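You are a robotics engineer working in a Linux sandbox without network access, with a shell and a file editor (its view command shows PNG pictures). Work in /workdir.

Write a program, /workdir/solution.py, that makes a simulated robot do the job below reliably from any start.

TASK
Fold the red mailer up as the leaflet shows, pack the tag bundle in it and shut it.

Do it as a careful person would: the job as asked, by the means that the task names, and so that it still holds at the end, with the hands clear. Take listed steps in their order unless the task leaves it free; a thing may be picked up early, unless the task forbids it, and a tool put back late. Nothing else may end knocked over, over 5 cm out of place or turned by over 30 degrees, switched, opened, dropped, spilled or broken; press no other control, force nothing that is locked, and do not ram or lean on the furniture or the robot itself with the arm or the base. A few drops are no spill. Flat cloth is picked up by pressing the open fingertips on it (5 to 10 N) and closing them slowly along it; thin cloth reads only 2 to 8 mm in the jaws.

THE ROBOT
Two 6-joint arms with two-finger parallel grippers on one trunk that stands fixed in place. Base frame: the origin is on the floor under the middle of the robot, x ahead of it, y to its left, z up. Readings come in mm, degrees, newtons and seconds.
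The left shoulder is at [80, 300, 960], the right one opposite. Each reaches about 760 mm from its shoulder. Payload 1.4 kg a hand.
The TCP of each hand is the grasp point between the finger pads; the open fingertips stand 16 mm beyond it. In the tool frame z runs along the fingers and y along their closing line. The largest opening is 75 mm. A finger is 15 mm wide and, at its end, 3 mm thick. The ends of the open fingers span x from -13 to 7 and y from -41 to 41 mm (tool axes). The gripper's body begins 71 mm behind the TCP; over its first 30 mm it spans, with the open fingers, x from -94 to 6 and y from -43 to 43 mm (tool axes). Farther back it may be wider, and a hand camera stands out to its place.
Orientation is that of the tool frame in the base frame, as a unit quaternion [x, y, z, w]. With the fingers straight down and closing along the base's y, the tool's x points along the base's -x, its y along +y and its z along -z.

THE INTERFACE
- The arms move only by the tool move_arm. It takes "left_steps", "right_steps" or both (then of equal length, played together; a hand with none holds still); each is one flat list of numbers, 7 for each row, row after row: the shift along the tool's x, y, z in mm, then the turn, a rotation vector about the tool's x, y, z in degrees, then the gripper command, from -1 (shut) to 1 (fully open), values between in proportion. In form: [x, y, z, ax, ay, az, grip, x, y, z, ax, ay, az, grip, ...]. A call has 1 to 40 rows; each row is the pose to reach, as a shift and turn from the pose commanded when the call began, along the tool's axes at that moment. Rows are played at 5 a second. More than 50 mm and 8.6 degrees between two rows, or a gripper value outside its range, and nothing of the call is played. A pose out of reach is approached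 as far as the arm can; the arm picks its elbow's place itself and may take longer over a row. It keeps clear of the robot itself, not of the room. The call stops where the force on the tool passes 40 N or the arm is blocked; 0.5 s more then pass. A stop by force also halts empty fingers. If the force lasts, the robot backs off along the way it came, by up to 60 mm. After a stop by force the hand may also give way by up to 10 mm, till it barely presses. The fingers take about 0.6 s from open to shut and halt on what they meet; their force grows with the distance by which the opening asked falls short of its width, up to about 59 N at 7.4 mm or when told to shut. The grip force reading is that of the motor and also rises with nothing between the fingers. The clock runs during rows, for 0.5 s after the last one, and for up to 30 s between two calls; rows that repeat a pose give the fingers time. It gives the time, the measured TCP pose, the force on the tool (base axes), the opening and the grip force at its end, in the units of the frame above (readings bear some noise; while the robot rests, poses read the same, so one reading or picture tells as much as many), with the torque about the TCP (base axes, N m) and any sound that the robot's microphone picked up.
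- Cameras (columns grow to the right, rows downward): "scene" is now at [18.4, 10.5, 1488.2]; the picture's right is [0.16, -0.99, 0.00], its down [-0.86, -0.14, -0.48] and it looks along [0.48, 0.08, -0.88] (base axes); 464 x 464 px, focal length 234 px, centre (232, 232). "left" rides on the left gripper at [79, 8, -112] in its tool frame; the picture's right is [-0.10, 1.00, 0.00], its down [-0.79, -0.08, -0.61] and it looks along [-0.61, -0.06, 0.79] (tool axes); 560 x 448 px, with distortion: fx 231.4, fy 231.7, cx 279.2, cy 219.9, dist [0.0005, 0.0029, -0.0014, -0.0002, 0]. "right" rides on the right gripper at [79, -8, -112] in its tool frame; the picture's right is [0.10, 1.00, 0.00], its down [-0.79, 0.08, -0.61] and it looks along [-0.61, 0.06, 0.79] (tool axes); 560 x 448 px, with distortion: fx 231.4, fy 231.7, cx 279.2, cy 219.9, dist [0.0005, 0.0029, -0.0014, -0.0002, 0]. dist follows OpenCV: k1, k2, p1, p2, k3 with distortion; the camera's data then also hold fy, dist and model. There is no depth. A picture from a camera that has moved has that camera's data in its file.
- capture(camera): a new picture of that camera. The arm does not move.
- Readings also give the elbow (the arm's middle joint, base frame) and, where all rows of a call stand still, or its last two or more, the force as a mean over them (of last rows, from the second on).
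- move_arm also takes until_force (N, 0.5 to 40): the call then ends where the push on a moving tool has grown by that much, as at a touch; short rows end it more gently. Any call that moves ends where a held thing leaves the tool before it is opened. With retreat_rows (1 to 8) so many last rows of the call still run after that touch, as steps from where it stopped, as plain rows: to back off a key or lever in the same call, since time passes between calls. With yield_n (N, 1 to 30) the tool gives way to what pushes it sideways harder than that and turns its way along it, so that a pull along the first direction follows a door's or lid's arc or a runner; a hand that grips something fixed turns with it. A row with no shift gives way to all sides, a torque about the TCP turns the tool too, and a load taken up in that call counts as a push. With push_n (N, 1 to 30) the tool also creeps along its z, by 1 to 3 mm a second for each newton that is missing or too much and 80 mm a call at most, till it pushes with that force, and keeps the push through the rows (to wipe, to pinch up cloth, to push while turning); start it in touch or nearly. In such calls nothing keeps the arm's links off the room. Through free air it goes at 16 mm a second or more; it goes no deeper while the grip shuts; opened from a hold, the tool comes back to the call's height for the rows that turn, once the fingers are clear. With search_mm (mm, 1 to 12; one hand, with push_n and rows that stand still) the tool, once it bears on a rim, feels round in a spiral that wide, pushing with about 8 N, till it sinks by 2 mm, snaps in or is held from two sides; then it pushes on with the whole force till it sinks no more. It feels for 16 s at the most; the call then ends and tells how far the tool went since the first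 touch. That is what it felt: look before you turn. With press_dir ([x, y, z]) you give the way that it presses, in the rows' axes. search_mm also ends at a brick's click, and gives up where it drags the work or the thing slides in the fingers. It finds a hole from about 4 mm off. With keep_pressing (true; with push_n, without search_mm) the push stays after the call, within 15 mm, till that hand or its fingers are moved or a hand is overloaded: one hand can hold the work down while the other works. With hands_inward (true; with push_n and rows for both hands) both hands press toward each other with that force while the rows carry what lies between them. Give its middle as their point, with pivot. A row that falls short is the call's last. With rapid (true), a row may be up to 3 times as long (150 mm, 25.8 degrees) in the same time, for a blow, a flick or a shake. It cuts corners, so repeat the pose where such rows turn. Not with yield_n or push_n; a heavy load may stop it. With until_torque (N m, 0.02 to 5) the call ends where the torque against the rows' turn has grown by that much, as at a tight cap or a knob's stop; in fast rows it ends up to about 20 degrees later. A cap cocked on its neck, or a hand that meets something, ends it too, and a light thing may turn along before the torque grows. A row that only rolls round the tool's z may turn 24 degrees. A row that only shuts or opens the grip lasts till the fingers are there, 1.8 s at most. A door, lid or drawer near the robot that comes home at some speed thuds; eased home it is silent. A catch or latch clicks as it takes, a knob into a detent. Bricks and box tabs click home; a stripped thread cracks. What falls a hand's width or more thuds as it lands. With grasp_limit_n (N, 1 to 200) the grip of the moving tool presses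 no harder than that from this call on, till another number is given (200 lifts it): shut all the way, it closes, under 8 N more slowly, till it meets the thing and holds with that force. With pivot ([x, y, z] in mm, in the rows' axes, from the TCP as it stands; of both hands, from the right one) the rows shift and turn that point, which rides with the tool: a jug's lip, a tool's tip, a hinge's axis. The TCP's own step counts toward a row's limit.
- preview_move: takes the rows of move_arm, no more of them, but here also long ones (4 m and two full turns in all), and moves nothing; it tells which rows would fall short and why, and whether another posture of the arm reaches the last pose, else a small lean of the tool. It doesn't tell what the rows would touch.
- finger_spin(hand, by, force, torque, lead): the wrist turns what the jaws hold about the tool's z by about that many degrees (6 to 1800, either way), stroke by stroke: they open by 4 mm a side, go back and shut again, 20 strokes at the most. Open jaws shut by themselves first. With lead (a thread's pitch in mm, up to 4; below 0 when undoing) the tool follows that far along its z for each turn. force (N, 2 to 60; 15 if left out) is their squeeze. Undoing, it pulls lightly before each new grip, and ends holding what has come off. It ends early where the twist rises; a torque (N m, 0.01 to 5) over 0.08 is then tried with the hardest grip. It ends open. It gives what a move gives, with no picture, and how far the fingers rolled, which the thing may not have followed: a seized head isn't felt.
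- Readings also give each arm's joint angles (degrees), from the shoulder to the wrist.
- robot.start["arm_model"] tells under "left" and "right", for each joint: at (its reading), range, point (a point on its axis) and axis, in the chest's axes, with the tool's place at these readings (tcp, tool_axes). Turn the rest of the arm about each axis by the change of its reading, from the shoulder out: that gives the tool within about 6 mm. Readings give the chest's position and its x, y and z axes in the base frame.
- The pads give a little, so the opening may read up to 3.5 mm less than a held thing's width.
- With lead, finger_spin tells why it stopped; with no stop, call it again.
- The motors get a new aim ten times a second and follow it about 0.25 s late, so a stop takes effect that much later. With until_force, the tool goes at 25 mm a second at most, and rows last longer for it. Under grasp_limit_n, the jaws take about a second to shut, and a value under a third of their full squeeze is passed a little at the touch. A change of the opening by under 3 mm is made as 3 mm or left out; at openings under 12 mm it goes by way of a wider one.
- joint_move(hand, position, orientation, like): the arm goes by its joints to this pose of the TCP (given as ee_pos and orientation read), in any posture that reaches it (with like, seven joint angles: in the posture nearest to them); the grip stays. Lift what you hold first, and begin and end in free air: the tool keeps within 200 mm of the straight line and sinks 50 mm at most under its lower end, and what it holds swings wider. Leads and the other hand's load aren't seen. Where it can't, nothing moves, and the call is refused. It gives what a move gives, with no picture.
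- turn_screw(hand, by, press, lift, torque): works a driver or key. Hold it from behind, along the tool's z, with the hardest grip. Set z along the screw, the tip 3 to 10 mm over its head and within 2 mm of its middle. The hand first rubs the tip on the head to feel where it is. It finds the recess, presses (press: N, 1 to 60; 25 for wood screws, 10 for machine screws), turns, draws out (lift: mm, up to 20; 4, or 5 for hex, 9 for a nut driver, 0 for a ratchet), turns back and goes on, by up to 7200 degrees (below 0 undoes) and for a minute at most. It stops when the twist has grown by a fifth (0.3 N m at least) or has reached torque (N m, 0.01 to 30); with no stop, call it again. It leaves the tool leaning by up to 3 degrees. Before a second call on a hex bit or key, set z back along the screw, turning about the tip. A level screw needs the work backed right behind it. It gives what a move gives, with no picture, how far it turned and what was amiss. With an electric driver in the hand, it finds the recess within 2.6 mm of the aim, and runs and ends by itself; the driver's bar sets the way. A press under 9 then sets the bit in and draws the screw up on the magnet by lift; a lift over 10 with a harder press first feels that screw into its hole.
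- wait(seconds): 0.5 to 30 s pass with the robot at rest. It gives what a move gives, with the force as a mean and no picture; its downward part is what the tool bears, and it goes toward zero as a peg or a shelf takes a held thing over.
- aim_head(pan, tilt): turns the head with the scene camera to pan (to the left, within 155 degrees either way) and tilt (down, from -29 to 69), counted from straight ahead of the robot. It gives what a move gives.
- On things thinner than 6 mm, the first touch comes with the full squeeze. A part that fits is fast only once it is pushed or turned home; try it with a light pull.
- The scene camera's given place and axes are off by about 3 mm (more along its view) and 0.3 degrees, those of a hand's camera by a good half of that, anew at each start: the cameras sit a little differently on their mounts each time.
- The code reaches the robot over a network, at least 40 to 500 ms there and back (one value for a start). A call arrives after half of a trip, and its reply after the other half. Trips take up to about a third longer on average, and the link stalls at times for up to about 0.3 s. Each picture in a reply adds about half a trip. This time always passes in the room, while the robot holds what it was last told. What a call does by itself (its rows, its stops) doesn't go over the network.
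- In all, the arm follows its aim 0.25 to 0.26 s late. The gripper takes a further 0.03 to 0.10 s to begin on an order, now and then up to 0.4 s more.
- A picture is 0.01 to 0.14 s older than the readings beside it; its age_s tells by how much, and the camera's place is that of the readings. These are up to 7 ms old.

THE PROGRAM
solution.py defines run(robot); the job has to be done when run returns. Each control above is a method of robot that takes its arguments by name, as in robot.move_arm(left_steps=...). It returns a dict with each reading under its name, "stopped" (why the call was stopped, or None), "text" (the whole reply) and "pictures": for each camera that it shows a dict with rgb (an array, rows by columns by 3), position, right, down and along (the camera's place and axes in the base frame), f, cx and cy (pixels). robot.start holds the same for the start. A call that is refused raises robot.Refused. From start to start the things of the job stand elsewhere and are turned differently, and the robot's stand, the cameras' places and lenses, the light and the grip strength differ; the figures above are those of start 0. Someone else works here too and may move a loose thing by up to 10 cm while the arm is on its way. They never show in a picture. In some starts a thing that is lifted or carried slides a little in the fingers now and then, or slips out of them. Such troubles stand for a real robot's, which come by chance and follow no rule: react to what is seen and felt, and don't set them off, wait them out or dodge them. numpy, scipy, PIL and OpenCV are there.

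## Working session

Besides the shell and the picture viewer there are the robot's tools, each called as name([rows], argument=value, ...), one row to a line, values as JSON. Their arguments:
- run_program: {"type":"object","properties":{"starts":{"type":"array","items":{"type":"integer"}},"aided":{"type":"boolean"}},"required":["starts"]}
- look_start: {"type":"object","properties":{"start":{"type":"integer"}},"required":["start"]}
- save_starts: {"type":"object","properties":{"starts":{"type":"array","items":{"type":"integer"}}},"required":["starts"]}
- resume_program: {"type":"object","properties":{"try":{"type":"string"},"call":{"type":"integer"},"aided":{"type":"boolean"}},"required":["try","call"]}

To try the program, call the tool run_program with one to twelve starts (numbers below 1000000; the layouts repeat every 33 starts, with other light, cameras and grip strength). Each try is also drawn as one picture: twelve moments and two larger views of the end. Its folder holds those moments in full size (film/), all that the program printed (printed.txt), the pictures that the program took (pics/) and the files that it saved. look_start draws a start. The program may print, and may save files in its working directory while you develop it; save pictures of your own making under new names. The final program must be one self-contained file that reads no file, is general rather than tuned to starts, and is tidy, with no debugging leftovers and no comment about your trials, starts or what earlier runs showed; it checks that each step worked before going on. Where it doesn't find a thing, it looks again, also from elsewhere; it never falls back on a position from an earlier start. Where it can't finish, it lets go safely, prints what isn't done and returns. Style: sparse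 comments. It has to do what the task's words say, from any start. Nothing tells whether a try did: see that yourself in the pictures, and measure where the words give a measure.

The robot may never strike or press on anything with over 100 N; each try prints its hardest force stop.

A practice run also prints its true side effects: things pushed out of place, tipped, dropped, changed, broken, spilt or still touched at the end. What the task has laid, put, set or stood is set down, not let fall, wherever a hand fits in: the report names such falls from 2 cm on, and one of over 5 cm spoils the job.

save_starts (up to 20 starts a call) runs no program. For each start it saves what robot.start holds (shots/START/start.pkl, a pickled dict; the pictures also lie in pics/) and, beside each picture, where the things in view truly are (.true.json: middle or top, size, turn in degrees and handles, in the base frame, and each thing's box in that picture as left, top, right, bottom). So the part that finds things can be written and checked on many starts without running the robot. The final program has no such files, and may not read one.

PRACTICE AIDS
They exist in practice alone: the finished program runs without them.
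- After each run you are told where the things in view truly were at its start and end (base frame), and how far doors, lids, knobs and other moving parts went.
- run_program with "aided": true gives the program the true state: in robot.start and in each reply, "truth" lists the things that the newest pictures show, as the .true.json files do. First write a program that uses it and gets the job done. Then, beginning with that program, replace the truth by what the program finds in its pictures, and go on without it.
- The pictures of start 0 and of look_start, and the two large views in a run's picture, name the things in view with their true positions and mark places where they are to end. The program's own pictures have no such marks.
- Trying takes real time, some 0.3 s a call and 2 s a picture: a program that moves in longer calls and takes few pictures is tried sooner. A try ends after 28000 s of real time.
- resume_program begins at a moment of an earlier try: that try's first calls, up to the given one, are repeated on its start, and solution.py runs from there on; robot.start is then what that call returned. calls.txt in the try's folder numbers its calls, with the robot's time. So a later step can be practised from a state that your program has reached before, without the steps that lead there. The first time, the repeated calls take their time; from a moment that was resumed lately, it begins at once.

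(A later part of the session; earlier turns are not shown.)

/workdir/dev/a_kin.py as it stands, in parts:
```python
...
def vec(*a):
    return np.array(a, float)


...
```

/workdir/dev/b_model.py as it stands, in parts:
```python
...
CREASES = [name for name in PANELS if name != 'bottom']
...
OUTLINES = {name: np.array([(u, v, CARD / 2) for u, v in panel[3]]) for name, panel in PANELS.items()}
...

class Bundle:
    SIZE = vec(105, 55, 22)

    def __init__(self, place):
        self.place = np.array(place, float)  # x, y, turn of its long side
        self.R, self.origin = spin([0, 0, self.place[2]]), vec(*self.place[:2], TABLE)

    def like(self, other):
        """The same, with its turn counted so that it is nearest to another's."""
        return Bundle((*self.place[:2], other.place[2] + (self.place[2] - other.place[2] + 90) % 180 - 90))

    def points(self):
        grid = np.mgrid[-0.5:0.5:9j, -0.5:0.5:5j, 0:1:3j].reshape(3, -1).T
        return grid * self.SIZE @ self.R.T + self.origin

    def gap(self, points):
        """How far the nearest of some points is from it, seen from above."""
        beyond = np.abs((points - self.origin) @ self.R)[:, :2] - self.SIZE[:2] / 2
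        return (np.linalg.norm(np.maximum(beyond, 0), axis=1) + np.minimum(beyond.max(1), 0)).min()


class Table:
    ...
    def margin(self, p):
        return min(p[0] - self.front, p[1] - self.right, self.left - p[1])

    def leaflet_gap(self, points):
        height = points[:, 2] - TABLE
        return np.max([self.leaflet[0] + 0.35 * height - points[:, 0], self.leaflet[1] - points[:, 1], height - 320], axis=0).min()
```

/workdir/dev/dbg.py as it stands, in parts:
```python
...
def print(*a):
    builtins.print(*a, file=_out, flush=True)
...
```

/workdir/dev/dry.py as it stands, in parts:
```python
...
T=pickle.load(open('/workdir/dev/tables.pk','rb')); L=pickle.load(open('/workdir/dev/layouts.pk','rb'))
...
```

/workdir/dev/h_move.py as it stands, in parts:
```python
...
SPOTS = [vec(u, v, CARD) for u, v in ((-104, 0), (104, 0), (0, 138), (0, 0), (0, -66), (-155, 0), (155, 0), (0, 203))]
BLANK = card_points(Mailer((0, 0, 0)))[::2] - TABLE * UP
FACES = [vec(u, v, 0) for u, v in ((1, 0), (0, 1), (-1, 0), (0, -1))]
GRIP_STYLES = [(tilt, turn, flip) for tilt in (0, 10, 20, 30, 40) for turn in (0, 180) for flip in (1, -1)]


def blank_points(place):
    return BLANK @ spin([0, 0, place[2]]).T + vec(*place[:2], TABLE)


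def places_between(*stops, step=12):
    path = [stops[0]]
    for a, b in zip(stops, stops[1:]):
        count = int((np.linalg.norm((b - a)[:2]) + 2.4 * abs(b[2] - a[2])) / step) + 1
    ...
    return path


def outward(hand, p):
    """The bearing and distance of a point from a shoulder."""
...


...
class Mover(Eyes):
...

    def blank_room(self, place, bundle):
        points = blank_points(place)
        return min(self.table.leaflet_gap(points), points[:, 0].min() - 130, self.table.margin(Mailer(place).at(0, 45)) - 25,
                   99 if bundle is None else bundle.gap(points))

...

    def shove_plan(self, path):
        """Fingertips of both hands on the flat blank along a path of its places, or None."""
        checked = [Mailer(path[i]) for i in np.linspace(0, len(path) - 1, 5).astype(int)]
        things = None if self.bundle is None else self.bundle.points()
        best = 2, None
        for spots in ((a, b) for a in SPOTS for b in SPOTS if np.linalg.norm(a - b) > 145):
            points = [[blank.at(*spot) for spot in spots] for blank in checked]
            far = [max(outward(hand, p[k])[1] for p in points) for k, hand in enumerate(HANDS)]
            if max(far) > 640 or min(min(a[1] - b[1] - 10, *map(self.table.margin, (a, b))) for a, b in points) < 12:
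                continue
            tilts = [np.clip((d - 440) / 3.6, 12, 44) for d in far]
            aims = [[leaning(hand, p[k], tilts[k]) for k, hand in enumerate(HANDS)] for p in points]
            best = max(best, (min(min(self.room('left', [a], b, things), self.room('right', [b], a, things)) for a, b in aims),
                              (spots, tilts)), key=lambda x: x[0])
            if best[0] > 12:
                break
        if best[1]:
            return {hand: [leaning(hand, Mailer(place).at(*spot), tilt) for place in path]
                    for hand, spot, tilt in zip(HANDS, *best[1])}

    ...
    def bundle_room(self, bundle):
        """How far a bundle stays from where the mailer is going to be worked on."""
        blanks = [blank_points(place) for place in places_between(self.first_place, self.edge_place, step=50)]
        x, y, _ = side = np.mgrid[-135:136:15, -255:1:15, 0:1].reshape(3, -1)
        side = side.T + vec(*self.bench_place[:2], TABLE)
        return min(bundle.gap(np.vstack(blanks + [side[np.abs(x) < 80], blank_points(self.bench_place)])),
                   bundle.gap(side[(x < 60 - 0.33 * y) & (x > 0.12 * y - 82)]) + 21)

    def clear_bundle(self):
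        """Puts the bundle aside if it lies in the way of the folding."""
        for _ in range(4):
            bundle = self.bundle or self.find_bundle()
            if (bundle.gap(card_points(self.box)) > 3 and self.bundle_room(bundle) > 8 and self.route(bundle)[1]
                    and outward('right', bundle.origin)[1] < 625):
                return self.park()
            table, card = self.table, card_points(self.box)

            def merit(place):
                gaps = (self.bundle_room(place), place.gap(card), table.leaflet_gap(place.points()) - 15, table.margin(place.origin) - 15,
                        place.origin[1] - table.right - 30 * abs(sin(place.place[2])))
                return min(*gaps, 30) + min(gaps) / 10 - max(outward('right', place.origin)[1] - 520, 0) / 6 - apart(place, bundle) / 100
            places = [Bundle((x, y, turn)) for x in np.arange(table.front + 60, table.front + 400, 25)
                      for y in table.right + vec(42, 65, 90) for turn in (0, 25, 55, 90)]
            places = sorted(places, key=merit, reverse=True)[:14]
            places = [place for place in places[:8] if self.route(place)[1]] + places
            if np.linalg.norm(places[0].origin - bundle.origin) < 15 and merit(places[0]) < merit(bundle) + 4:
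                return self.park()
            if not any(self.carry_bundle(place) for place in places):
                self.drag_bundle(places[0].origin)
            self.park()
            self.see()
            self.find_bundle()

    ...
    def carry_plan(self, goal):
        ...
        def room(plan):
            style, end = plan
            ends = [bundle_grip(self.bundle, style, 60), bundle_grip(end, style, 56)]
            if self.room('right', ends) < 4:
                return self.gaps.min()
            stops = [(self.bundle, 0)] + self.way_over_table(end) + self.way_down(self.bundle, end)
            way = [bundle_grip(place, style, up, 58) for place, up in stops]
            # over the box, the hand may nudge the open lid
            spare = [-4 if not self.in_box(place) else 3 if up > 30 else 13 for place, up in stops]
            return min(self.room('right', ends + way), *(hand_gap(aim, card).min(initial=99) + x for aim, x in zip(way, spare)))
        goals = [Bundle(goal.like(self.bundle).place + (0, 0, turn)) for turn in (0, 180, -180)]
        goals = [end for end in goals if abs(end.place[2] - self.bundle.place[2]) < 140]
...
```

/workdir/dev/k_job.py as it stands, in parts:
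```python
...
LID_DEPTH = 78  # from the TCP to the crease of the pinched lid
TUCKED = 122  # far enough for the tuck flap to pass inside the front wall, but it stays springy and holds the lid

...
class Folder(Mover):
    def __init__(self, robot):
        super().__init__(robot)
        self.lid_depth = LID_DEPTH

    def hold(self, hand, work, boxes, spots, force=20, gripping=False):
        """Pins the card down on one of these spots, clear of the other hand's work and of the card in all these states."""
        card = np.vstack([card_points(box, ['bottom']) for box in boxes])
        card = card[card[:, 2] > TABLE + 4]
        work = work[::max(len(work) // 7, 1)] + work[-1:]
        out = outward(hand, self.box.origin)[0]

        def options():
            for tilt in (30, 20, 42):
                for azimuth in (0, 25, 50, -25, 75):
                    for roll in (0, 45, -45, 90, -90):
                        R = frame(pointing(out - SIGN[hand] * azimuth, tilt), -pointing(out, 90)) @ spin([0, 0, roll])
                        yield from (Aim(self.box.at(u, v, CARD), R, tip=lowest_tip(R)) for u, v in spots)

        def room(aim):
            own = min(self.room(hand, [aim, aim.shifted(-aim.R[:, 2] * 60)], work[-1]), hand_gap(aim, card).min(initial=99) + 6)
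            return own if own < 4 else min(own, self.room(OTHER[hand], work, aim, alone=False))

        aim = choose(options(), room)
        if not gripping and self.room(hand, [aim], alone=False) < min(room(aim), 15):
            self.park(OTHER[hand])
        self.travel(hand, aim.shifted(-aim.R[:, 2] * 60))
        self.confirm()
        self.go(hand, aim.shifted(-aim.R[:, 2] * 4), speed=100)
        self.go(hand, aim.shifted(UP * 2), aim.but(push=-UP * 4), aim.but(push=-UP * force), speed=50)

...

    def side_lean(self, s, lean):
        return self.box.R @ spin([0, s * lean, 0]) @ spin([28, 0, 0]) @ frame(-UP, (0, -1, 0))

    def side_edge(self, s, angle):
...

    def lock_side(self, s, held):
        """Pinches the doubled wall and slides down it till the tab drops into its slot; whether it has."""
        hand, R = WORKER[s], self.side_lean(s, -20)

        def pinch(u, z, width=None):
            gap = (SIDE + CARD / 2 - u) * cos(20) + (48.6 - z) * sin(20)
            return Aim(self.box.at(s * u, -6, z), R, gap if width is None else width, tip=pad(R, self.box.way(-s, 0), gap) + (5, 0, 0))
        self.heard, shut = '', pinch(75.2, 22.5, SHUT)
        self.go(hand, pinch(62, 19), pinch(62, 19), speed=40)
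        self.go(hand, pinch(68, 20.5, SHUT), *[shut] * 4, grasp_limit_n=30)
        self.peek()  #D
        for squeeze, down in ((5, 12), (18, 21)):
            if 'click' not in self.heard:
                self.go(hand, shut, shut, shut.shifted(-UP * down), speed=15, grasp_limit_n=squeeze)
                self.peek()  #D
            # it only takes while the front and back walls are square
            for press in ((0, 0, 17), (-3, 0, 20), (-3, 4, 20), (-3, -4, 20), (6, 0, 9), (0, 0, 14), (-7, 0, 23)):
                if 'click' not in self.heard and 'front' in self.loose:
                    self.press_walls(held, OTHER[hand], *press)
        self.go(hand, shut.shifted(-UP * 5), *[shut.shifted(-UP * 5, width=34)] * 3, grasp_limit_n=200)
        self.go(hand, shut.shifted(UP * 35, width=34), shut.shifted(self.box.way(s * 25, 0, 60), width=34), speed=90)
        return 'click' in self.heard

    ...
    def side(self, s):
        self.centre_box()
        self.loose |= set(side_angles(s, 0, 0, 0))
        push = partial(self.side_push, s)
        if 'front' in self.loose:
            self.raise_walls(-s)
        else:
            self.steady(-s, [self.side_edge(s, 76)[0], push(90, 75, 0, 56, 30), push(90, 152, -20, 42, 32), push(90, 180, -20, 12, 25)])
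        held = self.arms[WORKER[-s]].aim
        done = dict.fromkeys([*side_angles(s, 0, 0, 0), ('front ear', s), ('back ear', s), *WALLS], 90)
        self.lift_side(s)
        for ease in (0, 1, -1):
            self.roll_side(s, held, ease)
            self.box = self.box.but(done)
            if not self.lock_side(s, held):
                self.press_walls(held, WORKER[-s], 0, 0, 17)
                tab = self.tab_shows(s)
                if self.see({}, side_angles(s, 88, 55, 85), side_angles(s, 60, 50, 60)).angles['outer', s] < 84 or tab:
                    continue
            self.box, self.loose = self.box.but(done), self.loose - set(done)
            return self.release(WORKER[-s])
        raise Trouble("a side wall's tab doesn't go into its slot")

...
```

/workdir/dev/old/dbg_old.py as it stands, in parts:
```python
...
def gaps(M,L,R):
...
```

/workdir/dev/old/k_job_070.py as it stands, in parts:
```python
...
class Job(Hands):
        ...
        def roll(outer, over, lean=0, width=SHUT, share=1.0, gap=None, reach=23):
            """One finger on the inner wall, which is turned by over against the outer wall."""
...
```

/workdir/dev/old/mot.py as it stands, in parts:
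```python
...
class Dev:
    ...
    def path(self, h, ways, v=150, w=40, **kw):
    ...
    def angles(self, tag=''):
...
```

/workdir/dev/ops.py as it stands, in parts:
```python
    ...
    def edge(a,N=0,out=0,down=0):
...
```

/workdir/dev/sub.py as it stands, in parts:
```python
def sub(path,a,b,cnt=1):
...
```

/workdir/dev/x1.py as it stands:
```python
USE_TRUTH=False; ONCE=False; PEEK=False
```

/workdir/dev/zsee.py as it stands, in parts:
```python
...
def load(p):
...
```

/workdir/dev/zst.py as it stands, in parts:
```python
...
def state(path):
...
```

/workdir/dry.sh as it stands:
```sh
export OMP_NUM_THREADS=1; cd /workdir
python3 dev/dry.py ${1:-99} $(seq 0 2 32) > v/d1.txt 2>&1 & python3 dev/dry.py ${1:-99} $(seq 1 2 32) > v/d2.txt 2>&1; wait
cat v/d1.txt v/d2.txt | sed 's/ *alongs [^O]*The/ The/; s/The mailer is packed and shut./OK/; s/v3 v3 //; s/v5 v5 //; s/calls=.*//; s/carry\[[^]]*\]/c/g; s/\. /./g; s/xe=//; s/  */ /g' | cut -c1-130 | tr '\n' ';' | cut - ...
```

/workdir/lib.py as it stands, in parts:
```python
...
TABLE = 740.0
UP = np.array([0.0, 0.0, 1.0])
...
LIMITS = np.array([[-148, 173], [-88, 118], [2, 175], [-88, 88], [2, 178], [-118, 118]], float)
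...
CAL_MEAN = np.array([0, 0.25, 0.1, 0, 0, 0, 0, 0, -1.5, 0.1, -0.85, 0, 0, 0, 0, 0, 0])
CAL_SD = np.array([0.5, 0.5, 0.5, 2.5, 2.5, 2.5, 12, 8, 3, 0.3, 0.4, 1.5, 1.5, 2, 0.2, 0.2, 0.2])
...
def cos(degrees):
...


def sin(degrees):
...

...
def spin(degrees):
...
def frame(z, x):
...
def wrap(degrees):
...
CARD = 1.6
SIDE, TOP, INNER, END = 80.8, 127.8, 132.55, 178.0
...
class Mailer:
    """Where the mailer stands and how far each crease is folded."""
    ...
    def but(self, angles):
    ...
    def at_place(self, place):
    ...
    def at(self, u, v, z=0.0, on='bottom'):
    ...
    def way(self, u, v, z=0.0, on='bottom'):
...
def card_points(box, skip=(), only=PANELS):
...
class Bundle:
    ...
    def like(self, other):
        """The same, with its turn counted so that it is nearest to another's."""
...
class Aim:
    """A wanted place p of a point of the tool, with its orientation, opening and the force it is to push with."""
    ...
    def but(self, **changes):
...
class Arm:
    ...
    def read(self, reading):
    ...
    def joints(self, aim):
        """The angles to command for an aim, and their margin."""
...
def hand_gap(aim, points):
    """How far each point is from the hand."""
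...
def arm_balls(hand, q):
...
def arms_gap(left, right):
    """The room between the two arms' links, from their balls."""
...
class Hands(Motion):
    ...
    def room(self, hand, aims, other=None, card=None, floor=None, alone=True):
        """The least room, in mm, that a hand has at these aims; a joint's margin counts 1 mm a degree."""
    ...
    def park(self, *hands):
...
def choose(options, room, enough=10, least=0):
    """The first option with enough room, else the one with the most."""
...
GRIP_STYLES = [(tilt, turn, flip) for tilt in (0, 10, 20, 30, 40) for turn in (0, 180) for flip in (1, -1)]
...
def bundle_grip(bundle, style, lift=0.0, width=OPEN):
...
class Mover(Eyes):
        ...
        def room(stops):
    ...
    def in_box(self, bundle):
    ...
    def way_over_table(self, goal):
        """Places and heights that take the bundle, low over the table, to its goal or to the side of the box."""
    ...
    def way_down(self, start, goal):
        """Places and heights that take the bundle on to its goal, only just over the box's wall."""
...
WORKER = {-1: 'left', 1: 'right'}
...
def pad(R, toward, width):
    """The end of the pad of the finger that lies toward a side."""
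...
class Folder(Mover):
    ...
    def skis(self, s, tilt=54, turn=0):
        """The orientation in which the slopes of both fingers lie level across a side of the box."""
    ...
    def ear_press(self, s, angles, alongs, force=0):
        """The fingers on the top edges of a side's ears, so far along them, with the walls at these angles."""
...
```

```bash
cd /workdir && cat runs/120_start951/out.txt | cut -c1-260
```

```text
right hand would fall short: row 33, 34, 35, 36, 37, 38, 39 (row 33: the arm would meet the other arm; short by 4.0 mm and 0.0 degrees; another posture of the arm reaches the last pose)
1 408 76 -90 54 -20 28 19 slack 32 [(10, 4, -3.1), (10, 6, 32.2), (10, 5, 39.6)]
1 408 76 -90 54 -20 28 2 slack -6 [(10, 4, -0.2), (10, 6, 60.3), (10, 5, 61.0)]
1 408 76 -90 58 -20 28 19 none every row is in reach
1 408 76 -90 48 -20 28 19 slack 8 [(10, 4, -4.3), (10, 6, 38.7), (10, 5, 44.4)]
1 408 76 -90 54 -14 28 19 none every row is in reach
1 408 76 -90 54 -20 36 19 none every row is in reach
1 408 76 -90 54 -20 20 19 slack 22 [(10, 4, -7.2), (10, 6, 28.6), (10, 5, 33.1)]
1 408 50 -90 54 -20 28 19 none every row is in reach
1 408 100 -90 54 -20 28 19 slack 24 [(10, 4, -3.3), (10, 6, 38.2), (10, 5, 44.5)]
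1 440 76 -90 54 -20 28 19 none every row is in reach
1 408 76 -83 54 -20 28 19 none every row is in reach
1 408 76 -97 54 -20 28 19 slack 0 [(10, 4, 4.0), (10, 6, 60.3), (10, 5, 63.5)]
1 470 76 -90 54 -20 28 19 none every row is in reach
-1 408 76 -90 54 -20 28 19 slack 44 [(10, 4, -6.5), (10, 6, 11.2), (10, 5, 12.9)]
-1 408 76 -90 54 -20 28 2 slack 38 [(10, 4, -15.8), (10, 5, 12.5), (10, 6, 16.6)]
-1 408 76 -90 58 -20 28 19 none right hand would fall short: row 3, 4, 5, 6, 7, 8, 9, 10, 11, 12, 13, 14, 15, 16, 17, 18, 19, 20, 21, 22, 23, 24, 25, 26, 27, 28, 29, 30, 31, 32, 33, 34, 35, 36, 37, 38, 39 (row 3: joint 6 at its end 
-1 408 76 -90 48 -20 28 19 slack 28 [(10, 4, -5.1), (10, 6, 11.7), (10, 5, 12.5)]
-1 408 76 -90 54 -14 28 19 none right hand would fall short: row 3, 4, 5, 6, 7, 8, 9, 10, 11, 12, 13, 14, 15, 16, 17, 18, 19, 20, 21, 22, 23, 24, 25, 26, 27, 28, 29, 30, 31, 32, 33, 34, 35, 36, 37, 38, 39 (row 3: joint 6 at its end 
-1 408 76 -90 54 -20 36 19 slack 36 [(10, 4, -10.4), (10, 6, 29.2), (10, 5, 32.1)]
-1 408 76 -90 54 -20 20 19 none right hand would fall short: row 3, 4, 5, 6, 7, 8, 9, 10, 11, 12, 13, 14, 15, 16, 17, 18, 19, 20, 21, 22, 23, 24, 25, 26, 27, 28, 29, 30, 31, 32, 33, 34, 35, 36, 37, 38, 39 (row 3: joint 6 at its end 
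-1 408 50 -90 54 -20 28 19 slack 34 [(10, 4, -6.4), (10, 6, 19.9), (10, 5, 20.5)]
-1 408 100 -90 54 -20 28 19 none right hand would fall short: row 3, 4, 5, 6, 7, 8, 9, 10, 11, 12, 13, 14, 15, 16, 17, 18, 19, 20, 21, 22, 23, 24, 25, 26, 27, 28, 29, 30, 31, 32, 33, 34, 35, 36, 37, 38, 39 (row 3: joint 6 at its end 
-1 440 76 -90 54 -20 28 19 none right hand would fall short: row 3, 4, 5, 6, 7, 8, 9, 10, 11, 12, 13, 14, 15, 16, 17, 18, 19, 20, 21, 22, 23, 24, 25, 26, 27, 28, 29, 30, 31, 32, 33, 34, 35, 36, 37, 38, 39 (row 3: joint 6 at its end 
-1 408 76 -83 54 -20 28 19 slack 22 [(10, 4, -7.4), (10, 5, 28.4), (10, 6, 28.5)]
-1 408 76 -97 54 -20 28 19 none right hand would fall short: row 3, 4, 5, 6, 7, 8, 9, 10, 11, 12, 13, 14, 15, 16, 17, 18, 19, 20, 21, 22, 23, 24, 25, 26, 27, 28, 29, 30, 31, 32, 33, 34, 35, 36, 37, 38, 39 (row 3: joint 6 at its end 
-1 470 76 -90 54 -20 28 19 none right hand would fall short: row 3, 4, 5, 6, 7, 8, 9, 10, 11, 12, 13, 14, 15, 16, 17, 18, 19, 20, 21, 22, 23, 24, 25, 26, 27, 28, 29, 30, 31, 32, 33, 34, 35, 36, 37, 38, 39 (row 3: joint 6 at its end 
== end call 200 t=390 cpu=2
```

```bash
cd /workdir/dev && cat > /tmp/g.py <<'E'
import sys; sys.path.insert(0,'/workdir/dev')
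from zst import *
M=state('/workdir/runs/119_start951/state5.pk'); box0=M.box
def ev(x=407,y=76,yaw=-90.5,tilt=54,lean=-20,ut=28,z=19,F=14,s=1,u=62):
    M.box=box0.at_place((x,y,yaw)); hw,hh=WORKER[s],WORKER[-s]
    held=M.ear_press(-s,(91,91),(26,27),F).but(R=M.skis(-s,tilt))
    R=M.box.R@spin([0,s*lean,0])@spin([ut,0,0])@frame(-UP,(0,-1,0)); gap=(SIDE+CARD/2-u)*cos(20)+(48.6-z)*sin(20)
    a=Aim(M.box.at(s*u,-6,z),R,gap,tip=pad(R,M.box.way(-s,0),gap)+(5,0,0))
    qh,mh=M.arms[hh].joints(held); qw,mw=M.arms[hw].joints(a)
    bh,bw=arm_balls(hh,qh),arm_balls(hw,qw)
    return f'gap {arms_gap(bh,bw):5.1f} vec {bw[4]-bh[10]} margins {mh:.0f} {mw:.0f} qw {qw.round()}'
for kw in [{},dict(F=0),dict(F=9),dict(F=23),dict(z=8,u=75),dict(z=1,u=75),dict(tilt=58),dict(lean=-16),dict(ut=32),dict(ut=36),dict(ut=24),dict(y=60),dict(y=45),dict(x=425),dict(x=440),dict(yaw=-85),dict(yaw=-95)]:
    print(str(kw).ljust(20),ev(**kw))
E
python3 /tmp/g.py; python3 - <<'E'
import json
for n in ('246_left','245_left','244_scene'):
    try: print(n,json.load(open(f'/workdir/runs/119_start951/pics/{n}.json')))
    except Exception as e: print(e)
E
ls /workdir/runs/119_start951/pics | grep '^24' 
```

```text
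{}                   gap   7.2 vec [-17.7 -32.8  43.4] margins 31 34 qw [ 53.  54.  73.  46. 126.  43.]
{'F': 0}             gap   1.3 vec [-20.5 -41.9  21.2] margins 31 34 qw [ 53.  54.  73.  46. 126.  43.]
{'F': 9}             gap   3.7 vec [-18.8 -35.8  35.4] margins 31 34 qw [ 53.  54.  73.  46. 126.  43.]
{'F': 23}            gap  16.6 vec [-15.5 -28.2  58.3] margins 31 34 qw [ 53.  54.  73.  46. 126.  43.]
{'z': 8, 'u': 75}    gap   5.2 vec [-17.1 -42.1  31.3] margins 31 39 qw [ 52.  53.  77.  42. 126.  42.]
{'z': 1, 'u': 75}    gap   2.6 vec [-17.1 -43.2  24.7] margins 31 39 qw [ 52.  54.  78.  41. 126.  42.]
{'tilt': 58}         gap  14.5 vec [-17.8 -42.   45.6] margins 32 34 qw [ 53.  54.  73.  46. 126.  43.]
{'lean': -16}        gap  20.9 vec [-17.  -46.6  50.7] margins 31 41 qw [ 52.  50.  79.  40. 124.  42.]
{'ut': 32}           gap  13.4 vec [-31.9 -33.4  43.4] margins 31 40 qw [ 54.  51.  78.  41. 129.  43.]
{'ut': 36}           gap  21.5 vec [-45.9 -34.4  42.7] margins 31 46 qw [ 55.  50.  83.  35. 132.  42.]
{'ut': 24}           gap   3.8 vec [ -3.4 -32.7  42.7] margins 31 28 qw [ 52.  56.  67.  52. 123.  43.]
{'y': 60}            gap   8.3 vec [-16.6 -33.8  44.5] margins 26 41 qw [ 52.  51.  79.  43. 126.  42.]
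{'y': 45}            gap   9.4 vec [-15.6 -35.   45.5] margins 22 47 qw [ 51.  48.  84.  40. 126.  40.]
{'x': 425}           gap   8.8 vec [-16.  -33.7  45.4] margins 31 29 qw [ 51.  56.  69.  47. 126.  41.]
{'x': 440}           gap  10.1 vec [-14.7 -34.5  46.9] margins 31 25 qw [ 50.  58.  64.  49. 126.  40.]
{'yaw': -85}         gap  11.8 vec [ -8.1 -37.4  48.5] margins 21 38 qw [ 53.  52.  76.  41. 126.  36.]
{'yaw': -95}         gap   5.0 vec [-25.5 -29.1  39.2] margins 38 31 qw [ 53.  55.  70.  51. 126.  49.]
[Errno 2] No such file or directory: '/workdir/runs/119_start951/pics/246_left.json'
245_left {'position': [394.9, 172.5, 920.8], 'right': [-0.9859, 0.1088, -0.1271], 'down': [0.1356, 0.9646, -0.2261], 'along': [0.0979, -0.2402, -0.9658], 'f': 231.4, 'cx': 279.2, 'cy': 219.9, 'fy': 231.7, 'dist': [0.0005, 0.0029, -0.0014, -0.0002, 0], 'model': 'radial', 'age_s': 0.045}
244_scene {'position': [19.3, 11.6, 1489.5], 'right': [0.1749, -0.9846, -0.0001], 'down': [-0.853, -0.1515, -0.4995], 'along': [0.4917, 0.0874, -0.8663], 'f': 189.1, 'cx': 232.0, 'cy': 232.0, 'age_s': 0.034}
240_scene.json
240_scene.png
241_left.json
241_left.png
244_scene.json
244_scene.png
245_left.json
245_left.png
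247_scene.json
247_scene.png
248_left.json
248_left.png
```

```bash
cd /workdir/dev
cat > /tmp/g.py <<'E'
import sys; sys.path.insert(0,'/workdir/dev')
from zst import *
M=state('/workdir/runs/119_start951/state5.pk')
st=pickle.load(open('/workdir/runs/115_start28/state7.pk','rb')); print({k:round(v) for k,v in st['box'][1].items()})
for lid in (-7.7,-3,-12):
  M.box=Mailer((410,76,-90),{**st['box'][1],'lid':lid}); M.bundle=Bundle((394,-99,89)); self=M
  goal=Bundle((*self.box.at(0,2)[:2],-90))
  card = card_points(self.box, ['bottom']); card = card[card[:, 2] > TABLE + 4]
  end=goal.like(self.bundle)
  for style in GRIP_STYLES:
    ends = [bundle_grip(self.bundle, style, 60), bundle_grip(end, style, 56)]
    stops = [(self.bundle, 0)] + self.way_over_table(end) + self.way_down(self.bundle, end)
    way = [bundle_grip(place, style, up, 58) for place, up in stops]
    spare = [-4 if not self.in_box(place) else 3 if up > 30 else 13 for place, up in stops]
    r=self.room('right', ends + way)
    if r>-8: print(lid,style,self.gaps.round(),np.array([hand_gap(aim, card).min(initial=99) + x for aim, x in zip(way, spare)]).round(), M.arms['right'].joints(way[-1])[0].round(), M.arms['right'].joints(way[0])[0].round())
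print(LIMITS.T)
E
python3 /tmp/g.py
```

```text
{'front': 90, 'back': 90, 'lid': -10, 'tuck': 0, ('outer', -1): 90, ('top', -1): 90, ('inner', -1): 90, ('front ear', -1): 90, ('back ear', -1): 90, ('wing', -1): 0, ('outer', 1): 90, ('top', 1): 90, ('inner', 1): 90, ('front ear', 1): 90, ('back ear', 1): 90, ('wing', 1): 0}
-7.7 (10, 180, 1) [  4. 301. 160. 253. 164. 166.  86.  99. 133.] [ 8. 10. 11.  7.  3. 12.  6. 10.  6.  8.  8.] [ 51.  69.  43.  56.  86. -43.] [ 36.  39. 102.  29.  84. -57.]
-7.7 (20, 180, 1) [ 20. 332. 158. 264. 165. 184.  82.  99. 133.] [10. 12. 22. 16.  5. 17.  7.  9.  6.  8.  8.] [ 48.  59.  64.  38.  79. -44.] [ 32.  35. 109.  21.  75. -60.]
-7.7 (30, 180, 1) [ 37. 365. 205. 275. 166. 182.  61.  99. 132.] [22. 23. 30. 30. 14. 21.  6.  9.  6.  8.  8.] [ 46.  52.  79.  22.  71. -44.] [ 28.  33. 116.  12.  66. -62.]
-7.7 (40, 180, 1) [ 49. 398. 276. 286. 166. 171.  36.  99. 129.] [29. 38. 51. 50. 31. 24.  7.  8.  4.  8.  6.] [ 43.  48.  91.   7.  64. -43.] [ 24.  32. 121.   4.  56. -63.]
-3 (10, 180, 1) [  4. 301. 160. 253. 164. 166.  86.  99. 133.] [ 5.  6.  8.  7. -1.  7. -1.  3. -0.  5.  5.] [ 51.  69.  43.  56.  86. -43.] [ 36.  39. 102.  29.  84. -57.]
-3 (20, 180, 1) [ 20. 332. 158. 264. 165. 184.  82.  99. 133.] [ 6.  7. 17. 11. -0. 11. -1.  3. -0.  5.  5.] [ 48.  59.  64.  38.  79. -44.] [ 32.  35. 109.  21.  75. -60.]
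-3 (30, 180, 1) [ 37. 365. 205. 275. 166. 182.  61.  99. 132.] [17. 20. 30. 29. 14. 15. -0.  2. -1.  5.  5.] [ 46.  52.  79.  22.  71. -44.] [ 28.  33. 116.  12.  66. -62.]
-3 (40, 180, 1) [ 49. 398. 276. 286. 166. 171.  36.  99. 129.] [29. 38. 51. 50. 31. 22.  1.  2. -1.  5.  4.] [ 43.  48.  91.   7.  64. -43.] [ 24.  32. 121.   4.  56. -63.]
-12 (10, 180, 1) [  4. 301. 160. 253. 164. 166.  86.  99. 133.] [11. 13. 14. 10.  6. 17. 13. 15. 11. 10. 10.] [ 51.  69.  43.  56.  86. -43.] [ 36.  39. 102.  29.  84. -57.]
-12 (20, 180, 1) [ 20. 332. 158. 264. 165. 184.  82.  99. 133.] [14. 16. 26. 21.  9. 22. 12. 14. 11. 10. 10.] [ 48.  59.  64.  38.  79. -44.] [ 32.  35. 109.  21.  75. -60.]
-12 (30, 180, 1) [ 37. 365. 205. 275. 166. 182.  61.  99. 132.] [23. 23. 31. 31. 14. 26. 12. 13. 11. 10.  9.] [ 46.  52.  79.  22.  71. -44.] [ 28.  33. 116.  12.  66. -62.]
-12 (40, 180, 1) [ 49. 398. 276. 286. 166. 171.  36.  99. 129.] [30. 39. 52. 51. 31. 28. 12. 12.  9.  9.  8.] [ 43.  48.  91.   7.  64. -43.] [ 24.  32. 121.   4.  56. -63.]
[[-148.  -88.    2.  -88.    2. -118.]
 [ 173.  118.  175.   88.  178.  118.]]
```

```bash
cd /workdir/dev && cat > /tmp/g.py <<'E'
import sys; sys.path.insert(0,'/workdir/dev')
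from zst import *
import glob
cals={}
for p in sorted(glob.glob('/workdir/runs/*_start*/state1.pk')):
    st=pickle.load(open(p,'rb'))
    if len(st['arms']['left'][0])==len(CAL_MEAN): cals[int(p.split('start')[1].split('/')[0])]=(st['arms']['left'][0],st['arms']['right'][0])
pickle.dump(cals,open('/workdir/dev/cals.pk','wb')); print(len(cals),sorted(cals))
A=np.array([c for v in cals.values() for c in v]); print(A.mean(0),A.std(0),CAL_MEAN,CAL_SD,sep='\n')
M=state('/workdir/runs/119_start951/state5.pk'); box0=M.box
def ev(ut,z,u,F=8,s=1):
    M.box=box0.at_place((408,76,-90)); hw,hh=WORKER[s],WORKER[-s]
    held=M.ear_press(-s,(91,91),(26,27),F)
    R=M.box.R@spin([0,s*-20,0])@spin([ut,0,0])@frame(-UP,(0,-1,0)); gap=(SIDE+CARD/2-u)*cos(20)+(48.6-z)*sin(20)
    a=Aim(M.box.at(s*u,-6,z),R,gap,tip=pad(R,M.box.way(-s,0),gap)+(5,0,0))
    return arms_gap(arm_balls(hh,M.arms[hh].joints(held)[0]),arm_balls(hw,M.arms[hw].joints(a)[0]))
for k,(l,r) in cals.items():
    M.arms['left'].cal,M.arms['right'].cal=l,r
    print(k,*[f'{ev(ut,19,62):.0f}/{ev(ut,8,75):.0f}' for ut in (28,32,36)],end=' | ')
print(); print({i:(T[i][0].round(),tuple(np.round(L[i]['m']).astype(int).tolist()),int(T[i][3][0]-T[i][0])) for i in range(33) if abs(wrap(L[i]['m'][2]))>60})
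E
python3 /tmp/g.py | sed 's/np.float64//g; s/np.int64//g'
```

```text
34 [0, 1, 2, 3, 4, 5, 6, 7, 8, 9, 10, 11, 12, 13, 14, 15, 16, 17, 18, 19, 20, 21, 22, 23, 24, 25, 26, 27, 28, 29, 30, 31, 32, 951]
[ 0.   0.6 -0.2  0.5 -0.   0.   1.  -0.3 -0.2 -0.  -0.9  0.1 -0.   1.1 -0.  -0.1  0. ]
[0.4 0.3 0.3 2.2 1.4 2.1 8.8 3.  1.6 0.1 0.3 1.5 1.  1.8 0.1 0.1 0. ]
[ 0.   0.2  0.1  0.   0.   0.   0.   0.  -1.5  0.1 -0.8  0.   0.   0.   0.   0.   0. ]
[ 0.5  0.5  0.5  2.5  2.5  2.5 12.   8.   3.   0.3  0.4  1.5  1.5  2.   0.2  0.2  0.2]
11 24/32 25/33 29/37 | 0 23/30 27/34 33/40 | 1 16/24 15/24 18/26 | 12 19/26 23/29 29/35 | 8 19/25 23/28 29/34 | 2 25/32 29/36 36/42 | 20 26/32 34/39 43/47 | 13 25/33 27/35 32/40 | 18 17/21 23/27 32/35 | 22 32/41 33/41 36/44 | 3 22/29 26/33 32/39 | 5 17/24 22/28 29/35 | 10 17/22 22/27 30/35 | 14 17/23 19/25 24/30 | 17 19/23 27/30 36/39 | 4 15/22 18/25 24/30 | 6 17/23 14/20 14/20 | 7 12/17 12/18 16/21 | 9 12/17 18/22 26/30 | 15 13/18 18/23 26/31 | 16 12/17 15/20 21/26 | 19 22/28 27/33 34/40 | 21 16/24 15/22 16/24 | 23 24/30 28/34 35/40 | 25 21/30 18/27 18/27 | 26 13/20 12/19 14/21 | 27 4/4 12/12 21/21 | 29 25/32 27/34 31/38 | 30 25/31 26/32 30/36 | 24 13/20 13/20 16/23 | 28 21/27 25/31 31/37 | 31 30/38 33/40 37/45 | 32 26/34 30/37 36/43 | 951 4/5 11/12 20/21 | 
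{0: ((222.0), (353, 194, -73), 356), 1: ((371.0), (489, 232, -101), 410), 3: ((269.0), (401, 114, -94), 408), 4: ((220.0), (420, 75, 64), 376), 7: ((317.0), (412, -82, -98), 390), 8: ((319.0), (459, 138, -127), 401), 9: ((268.0), (395, 89, -124), 414), 10: ((318.0), (424, 51, -104), 398), 11: ((271.0), (410, -9, -77), 378), 12: ((270.0), (384, 73, -112), 414), 13: ((320.0), (482, 44, -93), 390), 14: ((319.0), (459, 168, -108), 387), 17: ((319.0), (478, 256, 179), 388), 18: ((369.0), (477, 133, -86), 407), 19: ((320.0), (458, 193, -116), 383), 20: ((417.0), (564, 176, 66), 390), 21: ((319.0), (466, 245, -125), 365), 22: ((372.0), (501, 202, -86), 366), 23: ((370.0), (500, 230, -139), 378), 26: ((322.0), (477, 16, 71), 421), 28: ((320.0), (471, 118, -132), 374), 29: ((272.0), (463, 235, 177), 360), 30: ((419.0), (498, 155, -83), 370), 31: ((269.0), (425, 91, -78), 406)}
```

```bash
cd /workdir && cp -r dev dev_118_backup 2>/dev/null; head -22 dev/a_kin.py; cat dev/sub.py; grep -n "leaflet_gap\|\.gap(\|\.margin(\|blank_points\|blank_room\|\.route(" dev/[a-m]_*.py | grep -v "^dev/h_move" 
```

```text
"""Folds the red mailer, packs the tag bundle in it and shuts it.

A model of the mailer's panels is fitted to the pictures before and after every fold. The arms' and cameras' errors are
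learnt from views of the flat blank, and forces are applied by commanding the soft joints beyond the touch.
Lengths are in mm, angles in degrees, forces in N.
"""
import copy
from contextlib import suppress
from functools import partial

import cv2
import numpy as np
from scipy.ndimage import maximum_filter1d
from scipy.optimize import least_squares
from scipy.spatial import ConvexHull
from scipy.spatial.distance import cdist
from scipy.spatial.transform import Rotation

HANDS = ('left', 'right')
SIGN = {'left': 1.0, 'right': -1.0}
OTHER = {'left': 'right', 'right': 'left'}
TABLE = 740.0
def sub(path,a,b,cnt=1):
    path='/workdir/dev/'+path; s=open(path).read(); assert a in s,(path,a); open(path,'w').write(s.replace(a,b,cnt))
dev/b_model.py:132:    def leaflet_gap(self, points):
dev/f_hands.py:45:                         self.table.leaflet_gap(points)])
dev/m_run.py:26:            if self.bundle.gap(beside.origin[None]) < -20 and abs(sin(self.bundle.place[2] - beside.place[2])) < 0.2:
```

```bash
cd /workdir && mv dev_118_backup v/dev_118_backup && cat > /tmp/e.py <<'E'
import sys; sys.path.insert(0,'/workdir/dev')
from sub import sub
sub('a_kin.py','from scipy.spatial import ConvexHull','from scipy.sparse import csr_matrix\nfrom scipy.sparse.csgraph import dijkstra\nfrom scipy.spatial import ConvexHull')
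sub('b_model.py','''        beyond = np.abs((points - self.origin) @ self.R)[:, :2] - self.SIZE[:2] / 2
        return (np.linalg.norm(np.maximum(beyond, 0), axis=1) + np.minimum(beyond.max(1), 0)).min()''',
'''        u, v, _ = np.abs((points - self.origin) @ self.R).T
        u, v = u - self.SIZE[0] / 2, v - self.SIZE[1] / 2
        return (np.hypot(np.maximum(u, 0), np.maximum(v, 0)) + np.minimum(np.maximum(u, v), 0)).min(0)''')
sub('b_model.py','''        return min(p[0] - self.front, p[1] - self.right, self.left - p[1])''',
'''        x, y, _ = p.T
        return np.min([x - self.front, y - self.right, self.left - y], axis=0)''')
sub('b_model.py','''        height = points[:, 2] - TABLE
        return np.max([self.leaflet[0] + 0.35 * height - points[:, 0], self.leaflet[1] - points[:, 1], height - 320], axis=0).min()''',
'''        x, y, height = (points - TABLE * UP).T
        return np.max([self.leaflet[0] + 0.35 * height - x, self.leaflet[1] - y, height - 320], axis=0).min(0)''')
s=open('/workdir/dev/h_move.py').read()
a=s.index('    def blank_room('); b=s.index('    def shove_plan(')
s=s[:a]+'''    def blank_room(self, places, bundle):
        points = blank_points(places, CORNERS)
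        return np.min([self.table.leaflet_gap(points), points[..., 0].min(1) - 130,
                       self.table.margin(blank_points(places, BALANCE[None])[:, 0]) - 25,
                       np.full(len(places), 99) if bundle is None else bundle.gap(points)], axis=0)

    def route(self, bundle):
        """Places along which the flat blank gets to the first place with the least effort, and that effort."""
        cells, start = np.indices(CELLS).reshape(3, -1).T, self.box.place
        places = self.first_place + (cells - HOME) * CELL
        x, _, turn = places.T
        toll = 1 + np.maximum(18 - self.blank_room(places, bundle), 0) ** 2 / 16 + np.maximum(x - 500, 0) / 60
        # flaps that droop beyond the table's edge catch on it as they come back
        depth = np.clip([(OUTLINES[name][:, :2] @ [cos(turn), -sin(turn)]).max(0) + x - self.table.front for name in CREASES], -15, 15)

        def number(cell):
            return np.ravel_multi_index(np.transpose(cell), CELLS, ('clip', 'clip', 'wrap'))
        moves = np.mgrid[-1:2, -1:2, -1:2].reshape(3, -1).T
        ends = [number(cells + move) for move in moves]
        costs = [np.linalg.norm(move * CELL * (1, 1, 2.4)) * toll[end] + 8 * np.maximum(depth[:, end] - depth, 0).sum(0)
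                 for move, end in zip(moves, ends)]
        graph = csr_matrix((np.ravel(costs), (np.ravel(ends), np.tile(number(cells), len(moves)))))
        effort, onward = dijkstra(graph, indices=number(HOME), return_predecessors=True)
        way = [number(np.round((start - self.first_place) / CELL).astype(int) + HOME)]
        while onward[way[-1]] >= 0:
            way.append(onward[way[-1]])
        stops = np.array([start, *places[way[3:-2:3] + way[-1:]]])
        stops[:, 2] = np.unwrap(stops[:, 2], period=360)
        return list(stops), effort[way[0]]

'''+s[b:]
open('/workdir/dev/h_move.py','w').write(s)
sub('h_move.py','''BLANK = card_points(Mailer((0, 0, 0)))[::2] - TABLE * UP
''','''BLANK = card_points(Mailer((0, 0, 0)))[::2] - TABLE * UP
CORNERS = np.vstack([(outline + np.roll(outline, k, axis=0)) / 2 for outline in OUTLINES.values() for k in (0, 1)])
BALANCE = vec(0, 45, 0)
CELLS, CELL, HOME = (28, 24, 48), vec(12, 20, 7.5), (5, 10, 0)  # a grid of the blank's places; HOME is the first place's cell
''')
sub('h_move.py','''def blank_points(place):
    return BLANK @ spin([0, 0, place[2]]).T + vec(*place[:2], TABLE)
''','''def blank_points(places, points=BLANK):
    """Points of the flat blank at each of some places."""
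    (x, y, turn), (u, v, z) = np.transpose(places)[..., None], points.T
    return np.stack(np.broadcast_arrays(x + u * cos(turn) - v * sin(turn), y + u * sin(turn) + v * cos(turn), z + TABLE), axis=-1)
''')
sub('h_move.py','''        best = 2, None
        for spots in''','''        middle, best = self.box.at(*BALANCE), (2, None)
        for spots in''')
sub('h_move.py','''            points = [[blank.at(*spot) for spot in spots] for blank in checked]
''','''            points = np.array([[blank.at(*spot) for spot in spots] for blank in checked])
''')
sub('h_move.py','''            if max(far) > 640 or min(min(a[1] - b[1] - 10, *map(self.table.margin, (a, b))) for a, b in points) < 12:
                continue
''','''            if max(far) > 640 or (points[:, 0, 1] - points[:, 1, 1]).min() < 22 or self.table.margin(points).min() < 12:
                continue
            # should one finger slip, the other must not draw the blank off the table
            if self.table.margin(middle + points - points[0]).min() < min(self.table.margin(middle) - 8, 20):
                continue
''')
sub('h_move.py','''            if (bundle.gap(card_points(self.box)) > 3 and self.bundle_room(bundle) > 8 and self.route(bundle)[1]
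                    and outward('right', bundle.origin)[1] < 625):
                return self.park()
            table, card = self.table, card_points(self.box)
''','''            table, card, most = self.table, card_points(self.box), self.route(None)[1] + 250
            if (bundle.gap(card) > 3 and self.bundle_room(bundle) > 8 and self.route(bundle)[1] < most
                    and outward('right', bundle.origin)[1] < 625):
                return self.park()
''')
sub('h_move.py','if self.route(place)[1]] + places','if self.route(place)[1] < most] + places')
sub('h_move.py','''        blanks = [blank_points(place) for place in places_between(self.first_place, self.edge_place, step=50)]
''','''        blanks = blank_points(places_between(self.first_place, self.edge_place, step=50) + [self.bench_place])
''')
sub('h_move.py','np.vstack(blanks + [side[np.abs(x) < 80], blank_points(self.bench_place)])','np.vstack([*blanks, side[np.abs(x) < 80]])')
# the lid gives way
sub('h_move.py','''        card = card_points(self.box, ['bottom'])
        card = card[card[:, 2] > TABLE + 4]

        def room(plan):''','''        # over the box, the hand may nudge the open lid back
        card, nudged = (raised_points(box) for box in (self.box, self.box.but({'lid': min(self.box.angles['lid'], -11)})))

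        def clearance(aim, place, up):
            if self.in_box(place):
                return hand_gap(aim, nudged).min() + (3 if up > 30 else 13)
            return hand_gap(aim, card).min(initial=99) - 4

        def room(plan):''')
sub('h_move.py','''            # over the box, the hand may nudge the open lid
            spare = [-4 if not self.in_box(place) else 3 if up > 30 else 13 for place, up in stops]
            return min(self.room('right', ends + way), *(hand_gap(aim, card).min(initial=99) + x for aim, x in zip(way, spare)))
''','''            return min(self.room('right', ends + way), *(clearance(aim, *stop) for aim, stop in zip(way, stops)))
''')
sub('b_model.py','''

class Bundle:''','''

def raised_points(box):
    points = card_points(box, ['bottom'])
    return points[points[:, 2] > TABLE + 4]


class Bundle:''')
sub('k_job.py','''        card = np.vstack([card_points(box, ['bottom']) for box in boxes])
        card = card[card[:, 2] > TABLE + 4]
''','''        card = np.vstack([raised_points(box) for box in boxes])
''')
# slant
sub('k_job.py','''        self.lid_depth = LID_DEPTH

    def hold''','''        self.lid_depth, self.slant = LID_DEPTH, SLANTS[0]

    def hold''')
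sub('k_job.py','TUCKED = 122','SLANTS = 28, 31, 34, 37  # how far a hand that folds a side wall may lean toward the robot\nTUCKED = 122')
sub('k_job.py','''    def side_lean(self, s, lean):
        return self.box.R @ spin([0, s * lean, 0]) @ spin([28, 0, 0]) @ frame(-UP, (0, -1, 0))
''','''    def side_lean(self, s, lean, slant=None):
        slant = np.interp(lean, (-20, 0), (slant or self.slant, SLANTS[0]))
        return self.box.R @ spin([0, s * lean, 0]) @ spin([slant, 0, 0]) @ frame(-UP, (0, -1, 0))
''')
sub('k_job.py','''    def lock_side(self, s, held):
        """Pinches the doubled wall and slides down it till the tab drops into its slot; whether it has."""
        hand, R = WORKER[s], self.side_lean(s, -20)

        def pinch(u, z, width=None):
            gap = (SIDE + CARD / 2 - u) * cos(20) + (48.6 - z) * sin(20)
            return Aim(self.box.at(s * u, -6, z), R, gap if width is None else width, tip=pad(R, self.box.way(-s, 0), gap) + (5, 0, 0))
        self.heard''','''    def side_pinch(self, s, u, z, width=None, slant=None):
        """One finger at this place on the inner wall, the other on the outer wall's top edge."""
        R, gap = self.side_lean(s, -20, slant), (SIDE + CARD / 2 - u) * cos(20) + (48.6 - z) * sin(20)
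        return Aim(self.box.at(s * u, -6, z), R, gap if width is None else width, tip=pad(R, self.box.way(-s, 0), gap) + (5, 0, 0))

    def side_room(self, s, held, slant):
        pinches = [self.side_pinch(s, u, z, slant=slant) for u, z in ((62, 19), (75, 8))]
        return self.room(WORKER[s], pinches, held.but(push=-UP * 8), alone=False)

    def lock_side(self, s, held):
        """Pinches the doubled wall and slides down it till the tab drops into its slot; whether it has."""
        hand, pinch = WORKER[s], partial(self.side_pinch, s)
        self.heard''')
sub('k_job.py','''        held = self.arms[WORKER[-s]].aim
''','''        held = self.arms[WORKER[-s]].aim
        self.slant = choose(SLANTS, partial(self.side_room, s, held), 14, -np.inf)
        print('    slant', self.slant, round(self.side_room(s, held, self.slant)))  #D
''')
sub('k_job.py','''        push = partial(self.side_push, s)
        if 'front' in self.loose:''','''        push, self.slant = partial(self.side_push, s), SLANTS[0]
        if 'front' in self.loose:''')
E
python3 /tmp/e.py && ./mk.sh dev/x1.py && cd dev && cat > /tmp/g.py <<'E'
import sys; sys.path.insert(0,'/workdir/dev')
from zst import *
M=state('/workdir/runs/119_start951/state5.pk')
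print(len(CORNERS))
M.table=Table(268,-170,504,vec(626,-140)); b=Bundle((550,-107,-90))
for pl in [(460,233,-183),(424,189,-146),(408,178,-197),(470,200,140),(500,100,95),(395,120,8),(380,110,-9)]:
    M.box=Mailer(pl); t=time.time(); s,e=M.route(b); print(pl,round(e),round(M.route(None)[1]),round(time.time()-t,2),' '.join(str(x.round().astype(int)) for x in s),M.blank_room(places_between(*s),b).min().round())
E
python3 /tmp/g.py
```

```text
190
(460, 233, -183) 952 952 1.34 [ 460  233 -183] [ 428  230 -172] [ 392  170 -150] [ 380  150 -128] [ 380  110 -105] [380 110 -82] [380 110 -60] [380 110 -38] [380 110 -15] [380 110   0] -14.0
(424, 189, -146) 398 398 0.79 [ 424  189 -146] [ 392  150 -128] [ 380  110 -105] [380 110 -82] [380 110 -60] [380 110 -38] [380 110 -15] [380 110   0] 16.0
(408, 178, -197) 470 470 0.93 [ 408  178 -197] [ 440  150 -218] [ 476  150 -240] [ 476  150 -262] [ 452  110 -285] [ 416  110 -308] [ 416  110 -330] [ 380  110 -360] 19.0
(470, 200, 140) 555 555 0.83 [470 200 140] [476 190 120] [476 190  98] [452 150  75] [416 110  52] [416 110  30] [380 110   0] -6.0
(500, 100, 95) 345 270 0.96 [500 100  95] [464 130  82] [428 110  60] [416 110  38] [404 110  15] [380 110   0] -19.0
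(395, 120, 8) 22 22 0.84 [395 120   8] [380 110   0] 49.0
(380, 110, -9) 18 18 0.79 [380 110  -9] [380 110   0] 64.0
```

```bash
cd /workdir && time bash dry.sh
```

```text
0 222 c c ...R0@281 alongs [14.26.] [-96. -6. 13.] 47 alongs [10.32.] [-95.-11. 12.] 40 slant 28 21 slant 28 16 c c reach 21.7 OK ; front wal front_wall l bodyH 1;2 318 z19 .R30@586 alongs [15.26.] [-95. -6. 14.] 47 alongs [11.31.] [-95.-10. 12.] 40 slant 28 20 slant 28 20 c reach 21.5 OK ;4 220 c ...R36@528 alongs [14.26.] [-96. -6. 13.] 47 alongs [10.32.] [-95.-11. 12.] 40 slant 28 21 slant 28 16 c reach 21.7 OK ; front wal front_wall l bodyH 1;6 270 c ...R16@532 alongs [14.26.] [-96. -6. 13.] 47 alongs [10.32.] [-95.-11. 12.] 40 slant 28 21 slant 28 16 c reach 21.7 OK ;8 319 ...R15@542 alongs [14.26.] [-96. -6. 13.] 47 alongs [10.32.] [-95.-11. 12.] 40 slant 28 21 slant 28 16 c reach 21.7 OK ;10 318 c ....R49@522 alongs [14.26.] [-96. -6. 13.] 47 alongs [10.32.] [-95.-11. 12.] 40 slant 28 21 slant 28 16 c reach 21.7 OK ;12 270 c ...R29@540 alongs [14.26.] [-96. -6. 13.] 47 alongs [10.32.] [-95.-11. 12.] 40 slant 28 21 slant 28 16 c reach 21.7 OK ;14 319 c ...R27@539 alongs [14.26.] [-96. -6. 13.] 47 alongs [10.32.] [-95.-11. 12.] 40 slant 28 21 slant 28 16 c reach 21.7 OK ;16 269 c .R16@531 alongs [14.26.] [-96. -6. 13.] 47 alongs [10.32.] [-95.-11. 12.] 40 slant 28 21 slant 28 16 c reach 21.7 OK ;18 369 ..R37@621 alongs [14.27.] [-96. -7. 13.] 47 alongs [ 9.32.] [-95.-12. 11.] 40 slant 28 23 slant 28 17 z19 c c reach 21.7 OK;20 417 c ..z2 ...R29@616 alongs [12.27.] [-96. -8. 10.] 47 alongs [ 7.33.] [-95.-13. 9.] 42 alongs [12.20.] [-96. -4. 11.] 55 alon;22 372 z19 ..R11@590 alongs [14.26.] [-95. -6. 13.] 47 alongs [10.31.] [-95.-10. 11.] 40 slant 28 21 slant 28 22 z19 c reach 21.6 ;24 221 c ..R27@501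 alongs [14.26.] [-96. -6. 13.] 47 alongs [10.32.] [-95.-11. 12.] 40 slant 28 21 slant 28 16 c reach 21.7 OK ; front wal front_wall l bodyH 1;26 322 ...R32@570 alongs [14.26.] [-96. -6. 13.] 47 alongs [10.32.] [-95.-11. 12.] 40 slant 28 21 slant 28 16 c reach 21.7 OK ;28 320 ....R59@597 alongs [14.26.] [-96. -6. 13.] 47 alongs [10.32.] [-95.-11. 12.] 40 slant 28 21 slant 28 16 c reach 21.7 OK ;30 419 z19 ...R40@612 alongs [12.27.] [-96. -8. 10.] 47 alongs [ 7.33.] [-95.-13. 9.] 42 alongs [11.20.] [-96. -5. 11.] 55 alongs ;32 269 c .R28@539 alongs [14.26.] [-96. -6. 13.] 47 alongs [10.32.] [-95.-11. 12.] 40 slant 28 21 slant 28 16 c reach 21.7 OK ;1 371 c ....R30@580 alongs [14.27.] [-96. -7. 12.] 47 alongs [ 9.32.] [-95.-12. 11.] 40 slant 28 23 slant 28 18 c reach 21.7 OK ;3 269 c ...R27@539 alongs [14.26.] [-96. -6. 13.] 47 alongs [10.32.] [-95.-11. 12.] 4
real	4m42.453s
user	7m38.644s
sys	1m13.876s
```

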